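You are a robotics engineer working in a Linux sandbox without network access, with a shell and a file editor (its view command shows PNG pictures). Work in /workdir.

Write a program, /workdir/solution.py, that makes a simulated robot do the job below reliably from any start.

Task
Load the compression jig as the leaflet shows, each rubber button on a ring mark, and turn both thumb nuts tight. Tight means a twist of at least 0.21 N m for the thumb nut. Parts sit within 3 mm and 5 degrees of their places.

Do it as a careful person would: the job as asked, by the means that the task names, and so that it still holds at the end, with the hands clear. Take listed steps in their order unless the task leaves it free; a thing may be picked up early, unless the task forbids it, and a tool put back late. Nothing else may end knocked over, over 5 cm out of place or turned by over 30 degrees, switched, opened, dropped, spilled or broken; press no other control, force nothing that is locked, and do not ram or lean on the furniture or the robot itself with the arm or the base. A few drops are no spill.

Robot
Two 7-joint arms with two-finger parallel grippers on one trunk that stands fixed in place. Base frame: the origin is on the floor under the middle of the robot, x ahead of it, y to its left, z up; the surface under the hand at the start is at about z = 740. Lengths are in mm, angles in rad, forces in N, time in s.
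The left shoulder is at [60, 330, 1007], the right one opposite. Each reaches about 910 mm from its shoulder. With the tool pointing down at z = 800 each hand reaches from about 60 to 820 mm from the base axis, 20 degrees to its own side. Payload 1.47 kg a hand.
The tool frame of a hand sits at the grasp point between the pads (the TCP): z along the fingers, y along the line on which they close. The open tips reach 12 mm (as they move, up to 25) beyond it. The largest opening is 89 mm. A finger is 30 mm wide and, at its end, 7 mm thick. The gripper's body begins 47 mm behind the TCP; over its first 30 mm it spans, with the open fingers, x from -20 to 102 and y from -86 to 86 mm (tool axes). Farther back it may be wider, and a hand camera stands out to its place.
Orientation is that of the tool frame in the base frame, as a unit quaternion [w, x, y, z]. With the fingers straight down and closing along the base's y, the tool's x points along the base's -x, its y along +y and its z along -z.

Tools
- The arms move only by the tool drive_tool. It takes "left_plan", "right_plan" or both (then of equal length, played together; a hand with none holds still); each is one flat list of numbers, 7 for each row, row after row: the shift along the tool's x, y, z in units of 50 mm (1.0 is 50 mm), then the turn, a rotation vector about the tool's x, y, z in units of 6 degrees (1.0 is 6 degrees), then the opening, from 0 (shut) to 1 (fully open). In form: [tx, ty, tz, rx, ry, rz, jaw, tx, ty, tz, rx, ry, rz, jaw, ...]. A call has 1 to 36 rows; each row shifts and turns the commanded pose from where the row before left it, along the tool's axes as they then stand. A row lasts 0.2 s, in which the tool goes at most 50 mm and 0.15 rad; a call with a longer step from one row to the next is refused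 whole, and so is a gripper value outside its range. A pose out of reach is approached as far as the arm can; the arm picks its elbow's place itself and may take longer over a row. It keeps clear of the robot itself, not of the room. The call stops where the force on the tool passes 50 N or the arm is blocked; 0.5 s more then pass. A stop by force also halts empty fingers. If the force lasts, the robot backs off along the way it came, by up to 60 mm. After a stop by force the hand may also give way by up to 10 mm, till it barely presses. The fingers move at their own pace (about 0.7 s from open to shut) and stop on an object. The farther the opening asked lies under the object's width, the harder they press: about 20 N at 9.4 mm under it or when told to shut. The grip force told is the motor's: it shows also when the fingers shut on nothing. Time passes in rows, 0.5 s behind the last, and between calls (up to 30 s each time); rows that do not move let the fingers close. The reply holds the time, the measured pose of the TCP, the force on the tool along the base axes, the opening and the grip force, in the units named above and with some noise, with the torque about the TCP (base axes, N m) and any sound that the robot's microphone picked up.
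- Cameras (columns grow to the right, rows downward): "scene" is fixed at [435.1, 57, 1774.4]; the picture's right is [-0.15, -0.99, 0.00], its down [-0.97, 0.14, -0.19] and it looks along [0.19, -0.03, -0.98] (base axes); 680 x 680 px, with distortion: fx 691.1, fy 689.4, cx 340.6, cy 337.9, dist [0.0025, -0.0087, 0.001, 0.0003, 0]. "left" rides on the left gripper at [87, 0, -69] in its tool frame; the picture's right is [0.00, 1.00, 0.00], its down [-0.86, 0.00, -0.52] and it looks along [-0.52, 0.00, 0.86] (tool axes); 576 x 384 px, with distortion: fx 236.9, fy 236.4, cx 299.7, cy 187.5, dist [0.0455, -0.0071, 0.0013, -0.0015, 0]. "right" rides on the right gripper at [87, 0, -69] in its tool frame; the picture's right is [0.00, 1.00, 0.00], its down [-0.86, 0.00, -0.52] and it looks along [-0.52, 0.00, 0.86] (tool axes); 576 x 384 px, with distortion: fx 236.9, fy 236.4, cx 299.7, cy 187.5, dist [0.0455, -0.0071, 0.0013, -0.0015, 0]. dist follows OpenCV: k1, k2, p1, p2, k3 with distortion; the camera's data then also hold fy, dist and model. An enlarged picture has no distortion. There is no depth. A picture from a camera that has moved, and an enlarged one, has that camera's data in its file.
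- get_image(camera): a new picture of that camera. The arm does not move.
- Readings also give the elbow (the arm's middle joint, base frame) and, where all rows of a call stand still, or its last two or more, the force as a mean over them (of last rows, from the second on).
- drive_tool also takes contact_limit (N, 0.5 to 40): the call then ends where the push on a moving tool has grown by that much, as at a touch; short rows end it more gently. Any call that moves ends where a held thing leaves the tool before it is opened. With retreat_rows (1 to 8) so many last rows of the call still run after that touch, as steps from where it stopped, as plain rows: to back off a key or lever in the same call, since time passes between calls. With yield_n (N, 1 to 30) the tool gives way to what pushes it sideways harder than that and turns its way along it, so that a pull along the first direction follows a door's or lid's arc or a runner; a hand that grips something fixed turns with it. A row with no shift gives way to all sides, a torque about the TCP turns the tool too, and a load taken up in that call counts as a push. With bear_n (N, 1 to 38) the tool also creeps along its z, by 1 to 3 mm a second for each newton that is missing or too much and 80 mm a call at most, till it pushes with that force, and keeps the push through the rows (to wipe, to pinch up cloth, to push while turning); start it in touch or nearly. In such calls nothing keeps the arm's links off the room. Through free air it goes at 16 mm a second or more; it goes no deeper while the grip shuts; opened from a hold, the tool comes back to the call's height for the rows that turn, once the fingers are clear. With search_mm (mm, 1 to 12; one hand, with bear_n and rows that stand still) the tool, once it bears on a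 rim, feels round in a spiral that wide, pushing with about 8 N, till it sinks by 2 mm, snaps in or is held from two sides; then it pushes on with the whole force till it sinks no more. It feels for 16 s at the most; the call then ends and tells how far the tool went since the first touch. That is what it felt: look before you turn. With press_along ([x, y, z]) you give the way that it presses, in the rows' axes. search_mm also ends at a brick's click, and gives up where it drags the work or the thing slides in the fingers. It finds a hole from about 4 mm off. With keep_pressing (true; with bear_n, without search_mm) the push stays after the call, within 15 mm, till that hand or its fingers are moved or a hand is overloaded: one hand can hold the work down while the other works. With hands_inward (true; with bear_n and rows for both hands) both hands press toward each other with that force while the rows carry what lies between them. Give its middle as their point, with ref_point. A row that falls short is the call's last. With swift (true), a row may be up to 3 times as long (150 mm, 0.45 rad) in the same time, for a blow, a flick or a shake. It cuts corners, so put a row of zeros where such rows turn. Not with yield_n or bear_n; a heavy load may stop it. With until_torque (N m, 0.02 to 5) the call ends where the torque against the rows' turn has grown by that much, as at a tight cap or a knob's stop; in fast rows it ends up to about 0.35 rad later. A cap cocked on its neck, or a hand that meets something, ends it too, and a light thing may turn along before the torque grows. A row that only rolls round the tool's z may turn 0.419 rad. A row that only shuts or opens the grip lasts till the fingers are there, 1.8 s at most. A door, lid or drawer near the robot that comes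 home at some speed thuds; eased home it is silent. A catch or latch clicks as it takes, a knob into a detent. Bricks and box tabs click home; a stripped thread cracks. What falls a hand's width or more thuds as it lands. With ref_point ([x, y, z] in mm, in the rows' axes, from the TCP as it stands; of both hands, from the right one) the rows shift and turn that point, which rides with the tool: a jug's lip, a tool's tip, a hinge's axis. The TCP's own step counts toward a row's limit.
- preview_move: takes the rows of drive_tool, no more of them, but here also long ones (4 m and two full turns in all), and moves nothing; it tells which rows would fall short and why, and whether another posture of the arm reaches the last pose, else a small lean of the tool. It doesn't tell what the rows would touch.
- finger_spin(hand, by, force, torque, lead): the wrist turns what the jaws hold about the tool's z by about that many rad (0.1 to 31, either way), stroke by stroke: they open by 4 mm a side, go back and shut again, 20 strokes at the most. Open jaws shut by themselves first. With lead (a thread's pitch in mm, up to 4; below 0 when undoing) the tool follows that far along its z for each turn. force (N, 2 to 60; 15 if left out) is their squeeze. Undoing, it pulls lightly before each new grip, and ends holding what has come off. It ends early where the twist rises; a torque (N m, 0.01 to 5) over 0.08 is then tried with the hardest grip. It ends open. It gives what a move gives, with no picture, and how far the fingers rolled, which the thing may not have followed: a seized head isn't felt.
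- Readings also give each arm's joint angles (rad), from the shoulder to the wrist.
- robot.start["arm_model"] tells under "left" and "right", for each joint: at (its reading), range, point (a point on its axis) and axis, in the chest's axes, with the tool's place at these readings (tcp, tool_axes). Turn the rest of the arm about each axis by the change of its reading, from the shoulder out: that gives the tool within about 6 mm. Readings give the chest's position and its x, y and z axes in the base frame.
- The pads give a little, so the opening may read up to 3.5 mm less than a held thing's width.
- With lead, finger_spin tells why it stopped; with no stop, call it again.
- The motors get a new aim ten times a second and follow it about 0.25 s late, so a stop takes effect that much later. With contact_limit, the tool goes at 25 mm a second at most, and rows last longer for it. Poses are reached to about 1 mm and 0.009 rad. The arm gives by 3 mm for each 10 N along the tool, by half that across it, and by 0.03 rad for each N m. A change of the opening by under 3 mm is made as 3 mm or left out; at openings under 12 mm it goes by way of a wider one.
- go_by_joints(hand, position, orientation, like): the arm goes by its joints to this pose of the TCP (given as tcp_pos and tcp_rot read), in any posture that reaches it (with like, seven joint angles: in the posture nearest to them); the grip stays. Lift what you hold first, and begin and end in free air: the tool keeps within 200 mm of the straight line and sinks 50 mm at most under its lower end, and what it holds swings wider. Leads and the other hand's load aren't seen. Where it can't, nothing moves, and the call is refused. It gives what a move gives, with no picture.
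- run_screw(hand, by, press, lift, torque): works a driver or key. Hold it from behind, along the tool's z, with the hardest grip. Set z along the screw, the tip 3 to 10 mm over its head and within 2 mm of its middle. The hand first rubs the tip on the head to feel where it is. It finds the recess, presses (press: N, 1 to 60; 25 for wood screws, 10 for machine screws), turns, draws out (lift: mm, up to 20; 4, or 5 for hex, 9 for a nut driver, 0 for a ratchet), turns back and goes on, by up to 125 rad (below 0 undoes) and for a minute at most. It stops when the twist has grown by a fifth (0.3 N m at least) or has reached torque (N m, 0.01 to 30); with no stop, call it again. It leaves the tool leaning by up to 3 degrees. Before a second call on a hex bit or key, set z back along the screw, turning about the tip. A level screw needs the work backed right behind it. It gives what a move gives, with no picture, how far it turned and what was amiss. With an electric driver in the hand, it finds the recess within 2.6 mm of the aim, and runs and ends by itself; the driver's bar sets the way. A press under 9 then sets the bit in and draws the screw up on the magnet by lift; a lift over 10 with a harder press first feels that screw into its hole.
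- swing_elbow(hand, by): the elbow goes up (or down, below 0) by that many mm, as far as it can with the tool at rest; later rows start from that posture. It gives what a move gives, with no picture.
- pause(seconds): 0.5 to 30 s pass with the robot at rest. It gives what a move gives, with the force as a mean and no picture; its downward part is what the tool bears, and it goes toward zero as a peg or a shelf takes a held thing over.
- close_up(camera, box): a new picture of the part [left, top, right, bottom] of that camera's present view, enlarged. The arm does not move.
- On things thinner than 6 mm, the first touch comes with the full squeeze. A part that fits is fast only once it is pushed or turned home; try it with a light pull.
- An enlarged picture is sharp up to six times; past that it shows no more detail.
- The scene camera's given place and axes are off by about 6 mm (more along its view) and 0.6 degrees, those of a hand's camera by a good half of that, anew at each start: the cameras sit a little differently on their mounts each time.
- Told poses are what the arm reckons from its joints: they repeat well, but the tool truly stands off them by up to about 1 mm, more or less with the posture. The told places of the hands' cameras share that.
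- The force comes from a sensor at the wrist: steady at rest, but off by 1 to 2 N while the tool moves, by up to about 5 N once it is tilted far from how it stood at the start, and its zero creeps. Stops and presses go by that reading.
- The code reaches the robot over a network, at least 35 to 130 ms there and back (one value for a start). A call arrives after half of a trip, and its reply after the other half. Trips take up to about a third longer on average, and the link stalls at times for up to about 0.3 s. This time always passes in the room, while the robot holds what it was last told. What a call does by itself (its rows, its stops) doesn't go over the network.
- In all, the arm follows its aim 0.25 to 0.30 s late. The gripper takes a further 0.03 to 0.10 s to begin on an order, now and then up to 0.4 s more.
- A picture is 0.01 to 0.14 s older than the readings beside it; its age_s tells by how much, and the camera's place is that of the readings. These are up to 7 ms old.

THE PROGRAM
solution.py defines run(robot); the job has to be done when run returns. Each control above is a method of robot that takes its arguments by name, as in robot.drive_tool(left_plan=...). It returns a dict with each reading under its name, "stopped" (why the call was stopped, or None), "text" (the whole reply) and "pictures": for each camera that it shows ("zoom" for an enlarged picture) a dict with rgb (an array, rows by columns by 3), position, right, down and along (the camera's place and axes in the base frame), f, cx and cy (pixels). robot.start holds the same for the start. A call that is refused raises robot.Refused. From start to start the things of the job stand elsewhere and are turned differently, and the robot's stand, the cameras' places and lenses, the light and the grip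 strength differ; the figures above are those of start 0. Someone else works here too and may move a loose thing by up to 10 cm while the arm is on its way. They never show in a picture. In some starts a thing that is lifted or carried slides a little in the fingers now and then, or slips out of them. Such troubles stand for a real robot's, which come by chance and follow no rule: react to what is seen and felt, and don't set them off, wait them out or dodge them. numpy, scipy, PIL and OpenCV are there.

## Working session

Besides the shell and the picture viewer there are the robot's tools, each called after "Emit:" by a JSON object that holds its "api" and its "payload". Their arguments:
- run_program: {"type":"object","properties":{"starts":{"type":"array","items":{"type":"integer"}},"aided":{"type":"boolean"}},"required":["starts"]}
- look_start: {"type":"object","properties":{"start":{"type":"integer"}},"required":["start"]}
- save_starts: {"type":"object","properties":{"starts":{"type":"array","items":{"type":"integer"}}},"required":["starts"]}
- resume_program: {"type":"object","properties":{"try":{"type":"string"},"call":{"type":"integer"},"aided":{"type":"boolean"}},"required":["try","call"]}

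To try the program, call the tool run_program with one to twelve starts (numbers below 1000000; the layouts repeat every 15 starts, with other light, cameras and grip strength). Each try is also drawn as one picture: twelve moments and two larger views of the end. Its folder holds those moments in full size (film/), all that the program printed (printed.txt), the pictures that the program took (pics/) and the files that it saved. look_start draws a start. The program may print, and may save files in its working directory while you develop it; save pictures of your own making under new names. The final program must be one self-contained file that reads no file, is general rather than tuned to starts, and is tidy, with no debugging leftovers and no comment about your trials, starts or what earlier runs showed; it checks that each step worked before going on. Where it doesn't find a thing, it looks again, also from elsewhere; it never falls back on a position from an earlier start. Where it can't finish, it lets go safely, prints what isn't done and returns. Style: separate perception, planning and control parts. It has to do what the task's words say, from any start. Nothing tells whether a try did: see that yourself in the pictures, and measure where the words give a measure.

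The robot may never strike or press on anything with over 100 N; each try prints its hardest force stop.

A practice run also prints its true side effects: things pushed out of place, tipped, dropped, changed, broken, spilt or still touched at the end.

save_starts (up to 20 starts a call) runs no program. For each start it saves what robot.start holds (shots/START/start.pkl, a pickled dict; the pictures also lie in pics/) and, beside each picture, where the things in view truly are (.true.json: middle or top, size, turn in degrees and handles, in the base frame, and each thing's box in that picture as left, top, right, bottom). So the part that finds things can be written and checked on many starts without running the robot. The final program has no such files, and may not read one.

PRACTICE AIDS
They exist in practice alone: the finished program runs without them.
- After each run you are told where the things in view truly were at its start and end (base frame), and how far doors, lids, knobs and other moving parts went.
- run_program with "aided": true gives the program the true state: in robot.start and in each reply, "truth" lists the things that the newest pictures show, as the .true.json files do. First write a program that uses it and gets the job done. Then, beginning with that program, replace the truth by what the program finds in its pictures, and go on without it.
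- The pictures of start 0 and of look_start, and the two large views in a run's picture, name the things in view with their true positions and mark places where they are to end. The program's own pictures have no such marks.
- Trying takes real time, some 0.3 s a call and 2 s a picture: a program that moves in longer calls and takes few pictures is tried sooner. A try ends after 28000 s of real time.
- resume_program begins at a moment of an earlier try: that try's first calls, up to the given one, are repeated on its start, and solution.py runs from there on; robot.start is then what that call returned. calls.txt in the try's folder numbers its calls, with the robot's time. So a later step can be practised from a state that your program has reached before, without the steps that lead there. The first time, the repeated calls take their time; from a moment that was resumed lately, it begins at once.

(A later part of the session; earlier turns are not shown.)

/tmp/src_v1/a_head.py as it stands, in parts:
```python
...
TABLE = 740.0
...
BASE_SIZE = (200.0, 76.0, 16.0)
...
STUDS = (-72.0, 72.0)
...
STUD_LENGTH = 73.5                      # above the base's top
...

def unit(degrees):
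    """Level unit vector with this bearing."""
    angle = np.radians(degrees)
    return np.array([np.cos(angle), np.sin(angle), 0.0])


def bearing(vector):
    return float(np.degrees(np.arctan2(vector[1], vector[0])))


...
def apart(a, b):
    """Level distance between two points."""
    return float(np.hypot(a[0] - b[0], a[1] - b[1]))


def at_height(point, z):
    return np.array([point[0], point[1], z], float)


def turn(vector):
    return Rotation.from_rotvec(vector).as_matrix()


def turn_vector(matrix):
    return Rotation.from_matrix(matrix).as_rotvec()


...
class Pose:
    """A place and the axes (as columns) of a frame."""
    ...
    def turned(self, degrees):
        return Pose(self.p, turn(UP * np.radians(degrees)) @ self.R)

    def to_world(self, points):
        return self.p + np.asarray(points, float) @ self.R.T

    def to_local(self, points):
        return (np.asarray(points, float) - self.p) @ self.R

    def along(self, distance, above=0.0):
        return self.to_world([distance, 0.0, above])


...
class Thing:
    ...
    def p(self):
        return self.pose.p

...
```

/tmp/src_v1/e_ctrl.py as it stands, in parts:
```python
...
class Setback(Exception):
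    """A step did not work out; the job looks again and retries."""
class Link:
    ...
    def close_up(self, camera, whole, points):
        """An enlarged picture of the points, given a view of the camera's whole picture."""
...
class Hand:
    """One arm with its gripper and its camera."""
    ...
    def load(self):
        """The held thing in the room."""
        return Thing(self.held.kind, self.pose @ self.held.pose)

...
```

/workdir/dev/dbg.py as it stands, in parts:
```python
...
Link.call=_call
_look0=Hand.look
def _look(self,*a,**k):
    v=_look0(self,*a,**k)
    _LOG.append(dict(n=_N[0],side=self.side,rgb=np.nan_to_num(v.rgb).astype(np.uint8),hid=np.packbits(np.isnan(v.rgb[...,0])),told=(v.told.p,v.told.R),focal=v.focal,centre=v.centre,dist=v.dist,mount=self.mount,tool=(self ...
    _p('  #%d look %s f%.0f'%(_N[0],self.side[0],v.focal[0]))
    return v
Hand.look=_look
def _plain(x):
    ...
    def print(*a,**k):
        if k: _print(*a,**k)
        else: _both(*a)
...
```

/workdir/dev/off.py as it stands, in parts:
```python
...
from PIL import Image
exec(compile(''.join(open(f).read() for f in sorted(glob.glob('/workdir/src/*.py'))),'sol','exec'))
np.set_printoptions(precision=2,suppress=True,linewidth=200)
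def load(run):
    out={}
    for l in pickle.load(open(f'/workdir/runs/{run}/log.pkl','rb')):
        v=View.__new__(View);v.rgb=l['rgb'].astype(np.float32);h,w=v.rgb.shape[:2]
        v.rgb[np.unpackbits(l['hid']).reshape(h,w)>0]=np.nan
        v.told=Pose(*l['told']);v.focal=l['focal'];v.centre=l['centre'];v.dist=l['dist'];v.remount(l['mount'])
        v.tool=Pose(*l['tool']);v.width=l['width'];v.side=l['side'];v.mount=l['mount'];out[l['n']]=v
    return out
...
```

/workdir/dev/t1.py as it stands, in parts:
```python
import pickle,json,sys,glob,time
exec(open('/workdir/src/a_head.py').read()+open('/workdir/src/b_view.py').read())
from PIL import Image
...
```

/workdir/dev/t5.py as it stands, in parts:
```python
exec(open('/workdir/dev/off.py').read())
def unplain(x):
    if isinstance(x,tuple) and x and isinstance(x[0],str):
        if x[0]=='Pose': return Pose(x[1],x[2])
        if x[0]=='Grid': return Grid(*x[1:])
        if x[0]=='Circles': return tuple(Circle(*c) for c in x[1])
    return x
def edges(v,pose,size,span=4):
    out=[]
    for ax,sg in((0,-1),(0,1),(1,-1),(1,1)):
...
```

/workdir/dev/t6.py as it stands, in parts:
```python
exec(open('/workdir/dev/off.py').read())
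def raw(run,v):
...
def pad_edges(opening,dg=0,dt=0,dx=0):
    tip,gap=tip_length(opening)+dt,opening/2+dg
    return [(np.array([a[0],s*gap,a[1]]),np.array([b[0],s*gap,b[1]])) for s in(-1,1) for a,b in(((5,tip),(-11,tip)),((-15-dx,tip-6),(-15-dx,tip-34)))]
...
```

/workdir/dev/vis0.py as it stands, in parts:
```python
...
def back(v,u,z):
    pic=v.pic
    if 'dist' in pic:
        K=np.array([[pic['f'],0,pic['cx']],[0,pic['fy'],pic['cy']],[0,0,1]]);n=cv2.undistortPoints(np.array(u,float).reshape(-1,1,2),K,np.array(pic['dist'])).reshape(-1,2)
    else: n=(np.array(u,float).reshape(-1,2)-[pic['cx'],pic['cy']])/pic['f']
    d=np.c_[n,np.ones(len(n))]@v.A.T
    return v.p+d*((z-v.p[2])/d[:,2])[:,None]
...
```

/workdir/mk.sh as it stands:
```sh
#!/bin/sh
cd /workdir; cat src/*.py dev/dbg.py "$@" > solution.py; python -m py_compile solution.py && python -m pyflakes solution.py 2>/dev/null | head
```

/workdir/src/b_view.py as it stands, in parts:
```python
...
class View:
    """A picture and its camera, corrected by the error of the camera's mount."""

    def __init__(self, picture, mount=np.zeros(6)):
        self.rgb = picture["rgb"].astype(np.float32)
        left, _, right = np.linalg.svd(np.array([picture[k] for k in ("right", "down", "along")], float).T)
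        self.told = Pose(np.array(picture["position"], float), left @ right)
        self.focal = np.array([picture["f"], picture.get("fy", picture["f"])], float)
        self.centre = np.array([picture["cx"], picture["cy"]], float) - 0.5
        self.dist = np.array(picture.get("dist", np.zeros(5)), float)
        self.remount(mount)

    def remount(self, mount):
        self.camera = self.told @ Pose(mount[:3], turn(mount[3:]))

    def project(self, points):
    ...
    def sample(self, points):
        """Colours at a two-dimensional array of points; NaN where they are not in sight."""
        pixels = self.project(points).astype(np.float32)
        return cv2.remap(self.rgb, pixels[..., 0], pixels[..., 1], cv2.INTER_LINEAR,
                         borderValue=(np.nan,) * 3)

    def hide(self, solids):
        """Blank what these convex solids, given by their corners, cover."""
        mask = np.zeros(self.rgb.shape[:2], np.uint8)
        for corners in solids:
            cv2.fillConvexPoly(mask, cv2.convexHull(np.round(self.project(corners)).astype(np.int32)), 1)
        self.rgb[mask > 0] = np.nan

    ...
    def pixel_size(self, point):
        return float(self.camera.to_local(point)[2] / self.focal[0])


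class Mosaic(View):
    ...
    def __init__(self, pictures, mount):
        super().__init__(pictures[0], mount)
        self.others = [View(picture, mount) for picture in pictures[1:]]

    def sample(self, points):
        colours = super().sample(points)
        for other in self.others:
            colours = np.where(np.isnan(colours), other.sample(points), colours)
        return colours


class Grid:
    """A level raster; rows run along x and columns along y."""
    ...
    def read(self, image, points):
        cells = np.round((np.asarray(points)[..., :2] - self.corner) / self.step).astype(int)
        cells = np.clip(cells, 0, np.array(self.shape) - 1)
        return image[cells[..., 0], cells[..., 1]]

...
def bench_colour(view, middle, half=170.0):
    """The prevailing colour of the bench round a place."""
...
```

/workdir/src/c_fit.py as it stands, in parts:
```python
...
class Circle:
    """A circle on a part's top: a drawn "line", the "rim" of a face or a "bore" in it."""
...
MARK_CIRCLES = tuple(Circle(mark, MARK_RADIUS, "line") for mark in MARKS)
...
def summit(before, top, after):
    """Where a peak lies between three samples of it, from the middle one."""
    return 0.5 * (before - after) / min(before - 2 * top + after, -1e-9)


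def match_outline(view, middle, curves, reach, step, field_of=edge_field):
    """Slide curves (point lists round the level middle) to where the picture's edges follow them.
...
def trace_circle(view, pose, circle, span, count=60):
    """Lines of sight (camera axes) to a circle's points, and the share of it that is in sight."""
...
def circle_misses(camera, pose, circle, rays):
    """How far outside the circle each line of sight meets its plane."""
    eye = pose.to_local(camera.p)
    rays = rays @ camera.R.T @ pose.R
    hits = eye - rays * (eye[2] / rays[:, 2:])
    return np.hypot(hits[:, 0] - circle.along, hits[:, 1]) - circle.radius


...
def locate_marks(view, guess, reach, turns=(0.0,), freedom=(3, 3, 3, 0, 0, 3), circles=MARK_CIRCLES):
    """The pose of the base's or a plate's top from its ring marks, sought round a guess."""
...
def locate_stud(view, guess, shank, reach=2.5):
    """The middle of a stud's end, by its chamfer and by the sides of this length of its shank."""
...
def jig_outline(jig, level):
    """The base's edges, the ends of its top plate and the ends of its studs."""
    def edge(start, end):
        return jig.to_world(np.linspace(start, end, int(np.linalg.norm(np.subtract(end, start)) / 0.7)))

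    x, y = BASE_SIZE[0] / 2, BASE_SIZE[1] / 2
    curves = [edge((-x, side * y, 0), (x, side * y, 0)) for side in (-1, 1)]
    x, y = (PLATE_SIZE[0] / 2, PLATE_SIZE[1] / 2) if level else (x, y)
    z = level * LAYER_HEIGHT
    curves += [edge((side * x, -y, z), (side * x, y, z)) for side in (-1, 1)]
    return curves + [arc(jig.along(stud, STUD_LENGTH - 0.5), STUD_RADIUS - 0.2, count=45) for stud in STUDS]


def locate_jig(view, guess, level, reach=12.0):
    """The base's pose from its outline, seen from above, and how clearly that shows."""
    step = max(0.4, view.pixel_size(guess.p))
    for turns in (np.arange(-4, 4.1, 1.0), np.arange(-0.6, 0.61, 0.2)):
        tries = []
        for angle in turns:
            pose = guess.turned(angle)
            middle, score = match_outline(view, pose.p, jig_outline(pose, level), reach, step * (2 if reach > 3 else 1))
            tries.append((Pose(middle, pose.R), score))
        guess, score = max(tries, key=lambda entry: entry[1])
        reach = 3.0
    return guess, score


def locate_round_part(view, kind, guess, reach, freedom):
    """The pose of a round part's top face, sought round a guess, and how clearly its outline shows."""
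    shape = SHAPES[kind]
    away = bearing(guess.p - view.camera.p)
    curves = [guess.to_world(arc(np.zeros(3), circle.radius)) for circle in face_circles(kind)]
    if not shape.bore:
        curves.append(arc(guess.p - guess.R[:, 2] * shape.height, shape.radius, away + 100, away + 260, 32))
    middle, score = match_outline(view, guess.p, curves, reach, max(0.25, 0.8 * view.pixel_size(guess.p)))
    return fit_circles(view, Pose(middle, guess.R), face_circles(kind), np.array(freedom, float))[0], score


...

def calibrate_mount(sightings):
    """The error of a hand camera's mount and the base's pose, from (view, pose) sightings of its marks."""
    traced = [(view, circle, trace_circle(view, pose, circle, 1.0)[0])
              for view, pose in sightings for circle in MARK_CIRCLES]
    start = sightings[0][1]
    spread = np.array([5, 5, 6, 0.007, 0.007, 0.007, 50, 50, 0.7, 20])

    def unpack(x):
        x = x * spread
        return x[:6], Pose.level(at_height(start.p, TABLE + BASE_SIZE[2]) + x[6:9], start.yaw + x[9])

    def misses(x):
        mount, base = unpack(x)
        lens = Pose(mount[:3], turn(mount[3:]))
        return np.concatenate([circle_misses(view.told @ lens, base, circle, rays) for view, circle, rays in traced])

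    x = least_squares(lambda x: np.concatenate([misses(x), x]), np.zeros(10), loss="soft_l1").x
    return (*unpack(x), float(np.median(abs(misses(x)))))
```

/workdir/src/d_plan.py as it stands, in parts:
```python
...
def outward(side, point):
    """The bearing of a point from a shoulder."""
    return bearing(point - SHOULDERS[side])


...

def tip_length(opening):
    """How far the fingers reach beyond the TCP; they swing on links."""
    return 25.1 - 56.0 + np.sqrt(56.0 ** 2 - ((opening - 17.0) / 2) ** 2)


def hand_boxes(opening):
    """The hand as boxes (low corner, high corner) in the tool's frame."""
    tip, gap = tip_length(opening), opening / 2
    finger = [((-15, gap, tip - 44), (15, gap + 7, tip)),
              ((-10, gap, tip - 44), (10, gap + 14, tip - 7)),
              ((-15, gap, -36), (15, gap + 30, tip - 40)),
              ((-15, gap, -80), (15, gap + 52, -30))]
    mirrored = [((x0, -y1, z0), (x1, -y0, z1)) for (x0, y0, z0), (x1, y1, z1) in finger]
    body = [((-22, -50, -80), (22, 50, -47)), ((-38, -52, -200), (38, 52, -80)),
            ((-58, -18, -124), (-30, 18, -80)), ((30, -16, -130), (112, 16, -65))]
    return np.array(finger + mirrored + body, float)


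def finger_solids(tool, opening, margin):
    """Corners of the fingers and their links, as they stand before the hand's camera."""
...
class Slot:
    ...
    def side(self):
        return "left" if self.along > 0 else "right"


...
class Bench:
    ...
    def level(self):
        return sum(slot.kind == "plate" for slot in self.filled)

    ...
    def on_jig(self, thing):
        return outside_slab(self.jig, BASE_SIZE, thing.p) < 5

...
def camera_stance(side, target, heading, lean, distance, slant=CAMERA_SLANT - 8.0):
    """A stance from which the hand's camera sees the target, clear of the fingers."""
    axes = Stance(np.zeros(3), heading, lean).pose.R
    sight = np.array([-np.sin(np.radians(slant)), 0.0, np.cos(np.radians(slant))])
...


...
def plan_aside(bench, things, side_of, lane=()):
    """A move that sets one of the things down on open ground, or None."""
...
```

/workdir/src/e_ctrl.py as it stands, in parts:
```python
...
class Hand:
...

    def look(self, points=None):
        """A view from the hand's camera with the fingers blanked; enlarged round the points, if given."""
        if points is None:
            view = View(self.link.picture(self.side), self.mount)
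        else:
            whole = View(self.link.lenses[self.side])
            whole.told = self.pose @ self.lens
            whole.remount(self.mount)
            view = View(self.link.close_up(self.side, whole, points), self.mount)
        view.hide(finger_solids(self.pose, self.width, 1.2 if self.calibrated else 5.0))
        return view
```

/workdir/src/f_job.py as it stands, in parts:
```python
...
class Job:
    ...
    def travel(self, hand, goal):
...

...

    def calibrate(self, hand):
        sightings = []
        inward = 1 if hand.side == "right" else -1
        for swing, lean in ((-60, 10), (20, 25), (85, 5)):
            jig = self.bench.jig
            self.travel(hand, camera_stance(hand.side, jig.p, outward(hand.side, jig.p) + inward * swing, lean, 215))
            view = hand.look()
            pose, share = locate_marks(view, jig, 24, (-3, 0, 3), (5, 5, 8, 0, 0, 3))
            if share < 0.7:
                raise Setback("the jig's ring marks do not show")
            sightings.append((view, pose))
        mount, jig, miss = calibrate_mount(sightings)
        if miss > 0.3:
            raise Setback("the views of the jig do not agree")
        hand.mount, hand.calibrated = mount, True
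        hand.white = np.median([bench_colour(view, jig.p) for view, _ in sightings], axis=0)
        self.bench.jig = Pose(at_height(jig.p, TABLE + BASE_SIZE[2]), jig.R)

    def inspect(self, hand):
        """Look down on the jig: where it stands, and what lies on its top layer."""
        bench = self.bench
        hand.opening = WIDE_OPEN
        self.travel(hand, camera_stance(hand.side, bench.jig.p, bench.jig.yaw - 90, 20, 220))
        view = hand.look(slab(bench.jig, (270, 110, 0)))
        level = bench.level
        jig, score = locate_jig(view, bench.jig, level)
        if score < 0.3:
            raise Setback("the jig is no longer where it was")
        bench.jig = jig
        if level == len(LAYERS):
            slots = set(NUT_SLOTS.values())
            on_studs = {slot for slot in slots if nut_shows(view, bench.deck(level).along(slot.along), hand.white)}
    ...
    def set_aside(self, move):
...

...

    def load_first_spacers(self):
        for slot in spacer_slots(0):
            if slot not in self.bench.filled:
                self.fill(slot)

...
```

```bash
cd /workdir; cat > dev/ed.py <<'EOF'
def sub(path, old, new):
    path='/workdir/src/'+path
    s=open(path).read()
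    assert s.count(old)==1, (path, old, s.count(old))
    open(path,'w').write(s.replace(old,new))
def between(path, a, b, new):
    path='/workdir/src/'+path
    s=open(path).read()
    assert s.count(a)==1, (path,a,s.count(a))
    i=s.index(a); j=len(s) if b is None else s.index(b,i)
    open(path,'w').write(s[:i]+new+s[j:])
    return s[i:j]
A,B,C,P,E,J='a_head.py','b_view.py','c_fit.py','d_plan.py','e_ctrl.py','f_job.py'
EOF
python - <<'EOF'
exec(open('/workdir/dev/ed.py').read())
tl=between(P,'def tip_length','def hand_boxes','')
sub(A,'def unit(degrees)',tl+'def unit(degrees)')
between(C,'def calibrate_mount',None,'''def pad_edges(tool, opening):
    """The ends of two straight edges of each finger's pad: the one across its tip and the one up its back."""
    tip, gap = tip_length(opening) - 1.75, opening / 2 - 0.5
    return [tool.to_world([(x, side * gap, z) for x, z in ends]) for side in (-1, 1)
            for ends in (((5, tip), (-11, tip)), ((-13.65, tip - 6), (-13.65, tip - 34)))]


def trace_pad(view, tool, edge):
    """Lines of sight (camera axes) to where the dark finger ends, along one edge of its pad."""
    inward = -np.sign(tool.to_local(edge[0])[1]) * tool.R[:, 1]
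    points = np.linspace(*edge, 14)[:, None] + np.arange(-7, 7, 0.15)[:, None] * inward
    rises = np.nan_to_num(ndimage.gaussian_filter1d(view.sample(points).mean(-1), 2.5, axis=1, order=1))
    tops = rises[:, 1:-1].argmax(1) + 1
    return view.camera.to_local([row[top] + summit(*rise[top - 1:top + 2]) * (row[1] - row[0])
                                 for row, rise, top in zip(points, rises, tops)])


def edge_misses(camera, edge, rays):
    """How far each line of sight passes from a straight edge."""
    normals = np.cross(rays @ camera.R.T, edge[1] - edge[0])
    return normals @ (edge[0] - camera.p) / np.linalg.norm(normals, axis=1)


def calibrate_mount(sightings, opening):
    """The error of a hand camera's mount, from views of its own fingers and of the base's marks.

    Each sighting is (view, the tool's pose, the base's pose). Returns the error, the base's pose and the misfit.
    """
    marks = [(view, circle, trace_circle(view, base, circle, 1.0)[0])
             for view, _, base in sightings for circle in MARK_CIRCLES]
    pads = [(view, edge, trace_pad(view, tool, edge)) for view, tool, _ in sightings for edge in pad_edges(tool, opening)]
    start = sightings[0][2]
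    spread = np.array([5, 5, 6, 0.007, 0.007, 0.007, 50, 50, 0.7, 20])

    def unpack(x):
        x = x * spread
        return x[:6], Pose.level(at_height(start.p, TABLE + BASE_SIZE[2]) + x[6:9], start.yaw + x[9])

    def misses(x):
        mount, base = unpack(x)
        lens = Pose(mount[:3], turn(mount[3:]))
        return (np.concatenate([circle_misses(view.told @ lens, base, circle, rays) for view, circle, rays in marks]),
                np.concatenate([edge_misses(view.told @ lens, edge, rays) for view, edge, rays in pads]))

    def cost(x):
        of_marks, of_pads = misses(x)
        return np.concatenate([0.25 * of_marks, 0.4 * np.sign(of_pads) * np.sqrt(2 * np.hypot(1, of_pads / 0.15) - 2), x])

    x = least_squares(cost, np.zeros(10)).x
    return (*unpack(x), max(float(np.median(abs(miss))) for miss in misses(x)))


''')
sub(C,'''    x, y = BASE_SIZE[0] / 2, BASE_SIZE[1] / 2
    curves''','''    x, y = BASE_SIZE[0] / 2 - 0.8, BASE_SIZE[1] / 2 - 0.3
    curves''')
between(C,'def locate_jig','def locate_round_part','''def locate_jig(view, guess, level, reach=12.0):
    """The base's pose, seen from above, and how clearly its outline shows. Bare stud ends make it exact."""
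    step = 1.5 * max(0.4, view.pixel_size(guess.p))
    tries = []
    for angle in np.arange(-5, 5.1, 1.0):
        pose = guess.turned(angle)
        middle, score = match_outline(view, pose.p, jig_outline(pose, level), reach, step)
        tries.append((Pose(middle, pose.R), score))
    jig, score = max(tries, key=lambda entry: entry[1])
    (right, right_score), (left, left_score) = (locate_stud(view, jig.along(stud, STUD_LENGTH), 10, 5) for stud in STUDS)
    if min(right_score, left_score) > 0.3 and abs(apart(right, left) - 2 * STUDS[1]) < 2.0:
        jig = Pose.level(at_height((right + left) / 2, jig.p[2]), bearing(left - right))
    return jig, score


''')
between(E,'    def look(self',None,'''    def view(self, points=None):
        """A view from the hand's camera, placed by the tool's reading; enlarged round the points, if given."""
        told = self.pose @ self.lens
        if points is None:
            picture = self.link.picture(self.side)
        else:
            picture = self.link.close_up(self.side, View(self.link.lenses[self.side], self.mount, told), points)
        return View(picture, self.mount, told)

    def look(self, points=None):
        """The same with the fingers blanked."""
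        view = self.view(points)
        view.hide(finger_solids(self.pose, self.width, 1.2 if self.calibrated else 5.0))
        return view


''')
sub(B,'def __init__(self, picture, mount=np.zeros(6)):','def __init__(self, picture, mount=np.zeros(6), told=None):')
sub(B,'self.told = Pose(np.array(picture["position"], float), left @ right)','self.told = told or Pose(np.array(picture["position"], float), left @ right)')
between(J,'    def calibrate(self','    def inspect','''    def calibrate(self, hand):
        sightings = []
        inward = 1 if hand.side == "right" else -1
        jig = self.bench.jig
        for swing, lean in ((-60, 10), (20, 25), (85, 5)):
            self.travel(hand, camera_stance(hand.side, jig.p, outward(hand.side, jig.p) + inward * swing, lean, 215))
            view = hand.view()
            pose, share = locate_marks(view, jig, 20 if sightings else 40, (-3, 0, 3), (5, 5, 8, 0, 0, 3))
            if share < 0.6:
                raise Setback("the jig's ring marks do not show")
            sightings.append((view, hand.pose, pose))
            jig = Pose(at_height(pose.p, jig.p[2]), pose.R)
        mount, jig, miss = calibrate_mount(sightings, hand.width)
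        if miss > 0.6:
            raise Setback("the views of the jig do not agree")
        hand.mount, hand.calibrated = mount, True
        hand.white = np.median([bench_colour(view, jig.p) for view, _, _ in sightings], axis=0)
        self.bench.jig = Pose(at_height(jig.p, TABLE + BASE_SIZE[2]), jig.R)

''')
sub(J,'''    def load_first_spacers(self):
''','''    def clear_deck(self):
        """Set aside what lies loose on the jig."""
        bench = self.bench
        while strays := [thing for thing in bench.loose if bench.on_jig(thing) and thing.floor > TABLE + 5]:
            move = plan_aside(bench, strays, lambda thing: "left" if thing.kind == "nut" or thing.p[1] > 0 else "right")
            if not move:
                raise Setback(f"the {strays[0].kind} part that lies on the jig can't be gripped")
            self.set_aside(move)

    def load_first_spacers(self):
''')
sub(J,'''        bench = self.bench
        for _ in range(3):
            parts =''','''        bench = self.bench
        self.clear_deck()
        for _ in range(3):
            parts =''')
s=open('/workdir/dev/dbg.py').read()
s=s.replace("""_look0=Hand.look
def _look(self,*a,**k):
    v=_look0(self,*a,**k)
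    _LOG.append(dict(n=_N[0],side=self.side,rgb=np.nan_to_num(v.rgb).astype(np.uint8),hid=np.packbits(np.isnan(v.rgb[...,0])),""","""_look0=Hand.view
def _look(self,*a,**k):
    v=_look0(self,*a,**k)
    _LOG.append(dict(n=_N[0],side=self.side,rgb=np.nan_to_num(v.rgb).astype(np.uint8),white=self.white,""").replace("Hand.look=_look","Hand.view=_look")
open('/workdir/dev/dbg.py','w').write(s)
s=open('/workdir/dev/off.py').read()
s=s.replace("""        v.rgb[np.unpackbits(l['hid']).reshape(h,w)>0]=np.nan
""","""        if 'hid' in l: v.rgb[np.unpackbits(l['hid']).reshape(h,w)>0]=np.nan
""").replace("out[l['n']]=v","v.white=l.get('white');v.args=l['args'];out[l['n']]=v\n        if 'hid' not in l and hide: v.hide(finger_solids(v.tool,v.width,1.2))").replace("def load(run):","def load(run,hide=True):")
s+='''
def unplain(x):
    if isinstance(x,tuple) and x and isinstance(x[0],str):
        if x[0]=='Pose': return Pose(x[1],x[2])
        if x[0]=='Grid': return Grid(*x[1:])
        if x[0]=='Circles': return tuple(Circle(*c) for c in x[1])
    return x
'''
open('/workdir/dev/off.py','w').write(s)
EOF
grep -l '"zoom"' /dev/null; python - <<'EOF'
import json,glob,numpy as np
exec(open('/workdir/dev/off.py').read())
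V=load('020_start4006')
for n,v in list(V.items())[6:14]: print(n,v.focal[0],turn_vector(v.tool.R.T@v.told.R)*1e3)
for run in ['020_start4005','020_start4009','020_start4018']:
  for n,v in load(run).items():
    for name,a in v.args:
        if name=='locate_jig':
            t=time.time();jig,q=locate_jig(v,unplain(a[0]),a[1]);print(n,v.side[0],jig.p[:2],'%.2f q%.2f %.1fs'%(jig.yaw,q,time.time()-t),end=' | ')
  print()
EOF
```

```text
22 236.9 [-423.68 -426.01 1529.96]
28 831.3 [-426.23 -424.48 1528.82]
36 236.9 [-427.32 -423.05 1529.68]
42 804.7 [-425.99 -423.22 1528.84]
52 236.9 [-423.93 -423.69 1529.87]
77 445.3 [-425.   -423.11 1529.78]
79 236.9 [-425.16 -426.12 1529.35]
85 635.4 [-423.33 -427.78 1527.87]
90 l [719.87  -3.74] 89.14 q0.73 0.3s | 107 l [717.19  -1.5 ] 89.40 q0.71 0.3s | 129 r [716.38  -0.59] 89.98 q0.69 0.3s | 172 l [717.51  -0.97] 89.30 q0.70 0.4s | 188 l [717.22  -1.31] 89.34 q0.73 0.3s | 205 r [716.45  -0.85] 89.99 q0.72 0.3s | 225 r [716.    -0.56] 89.98 q0.72 0.3s | 230 l [717.46  -1.28] 89.34 q0.71 0.3s | 244 l [717.51  -0.42] 89.14 q0.71 0.3s | 258 l [717.28  -1.16] 89.35 q0.72 0.4s | 276 r [716.22  -0.63] 89.96 q0.71 0.4s | 281 l [717.34  -1.58] 89.37 q0.71 0.4s | 295 l [717.23  -1.29] 89.35 q0.72 0.4s | 311 l [717.29  -1.53] 89.36 q0.72 0.4s | 328 r [716.48  -0.73] 89.96 q0.66 0.3s | 348 r [716.33  -0.71] 89.98 q0.70 0.3s | 366 l [717.21  -1.74] 89.34 q0.70 0.3s | 380 l [717.43  -0.77] 89.14 q0.72 0.4s | 398 r [716.5   -0.69] 89.97 q0.71 0.4s | 429 l [717.25  -1.21] 89.35 q0.71 0.3s | 443 l [717.32  -1.16] 89.39 q0.70 0.3s | 457 l [717.67  -1.32] 89.35 q0.71 0.3s | 
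35 r [759.01 -15.52] 90.45 q0.72 0.3s | 81 l [717.74  -3.2 ] 89.45 q0.75 0.3s | 121 l [717.58  -3.09] 89.46 q0.76 0.3s | 137 l [717.58  -3.37] 89.40 q0.75 0.3s | 218 l [717.5   -2.93] 89.51 q0.73 0.3s | 246 l [717.61  -3.09] 89.50 q0.75 0.3s | 327 l [717.49  -3.32] 89.50 q0.70 0.4s | 345 r [718.54  -2.88] 90.17 q0.70 0.3s | 363 l [717.31  -3.32] 89.46 q0.68 0.4s | 377 l [717.44  -3.2 ] 89.49 q0.71 0.3s | 
31 r [758.69 -14.14] 89.91 q0.78 0.3s | 78 l [720.26  -0.63] 89.25 q0.75 0.3s | 95 l [717.86   0.1 ] 89.43 q0.77 0.3s | 135 l [717.84  -0.27] 89.29 q0.75 0.3s | 216 l [718.06   0.28] 89.43 q0.76 0.3s | 232 l [718.02   0.21] 89.41 q0.76 0.3s | 313 l [717.95  -0.13] 89.35 q0.73 0.3s | 327 l [718.23   0.31] 89.48 q0.71 0.3s | 
```

```bash
cd /workdir; python - <<'EOF'
exec(open('/workdir/dev/ed.py').read())
sub(B,'def __init__(self, picture, mount=np.zeros(6), told=None):','def __init__(self, picture, mount=np.zeros(6)):')
sub(B,'self.told = told or Pose(','self.told = Pose(')
sub(B,'''        self.remount(mount)

    def remount(self, mount):
        self.camera = self.told @ Pose(mount[:3], turn(mount[3:]))
''','''        self.mount = mount
        self.stand_at(self.told)

    def stand_at(self, told):
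        self.told, self.camera = told, told @ Pose(self.mount[:3], turn(self.mount[3:]))
        return self
''')
between(E,'        told = self.pose @ self.lens','    def look(self','''        told = self.pose @ self.lens
        if points is None:
            picture = self.link.picture(self.side)
        else:
            picture = self.link.close_up(self.side, View(self.link.lenses[self.side], self.mount).stand_at(told), points)
        view = View(picture, self.mount)
        return view.stand_at(Pose(told.p, view.told.R))

''')
sub(C,'2 * STUDS[1]) < 2.0','2 * STUDS[1]) < 3.0')
s=open('/workdir/dev/off.py').read()
s=s.replace("v.remount(l['mount'])","v.mount=l['mount'];v.stand_at(v.told)")
open('/workdir/dev/off.py','w').write(s)
EOF
grep -n remount src/*.py; ./mk.sh
```

```text
(no output)
```

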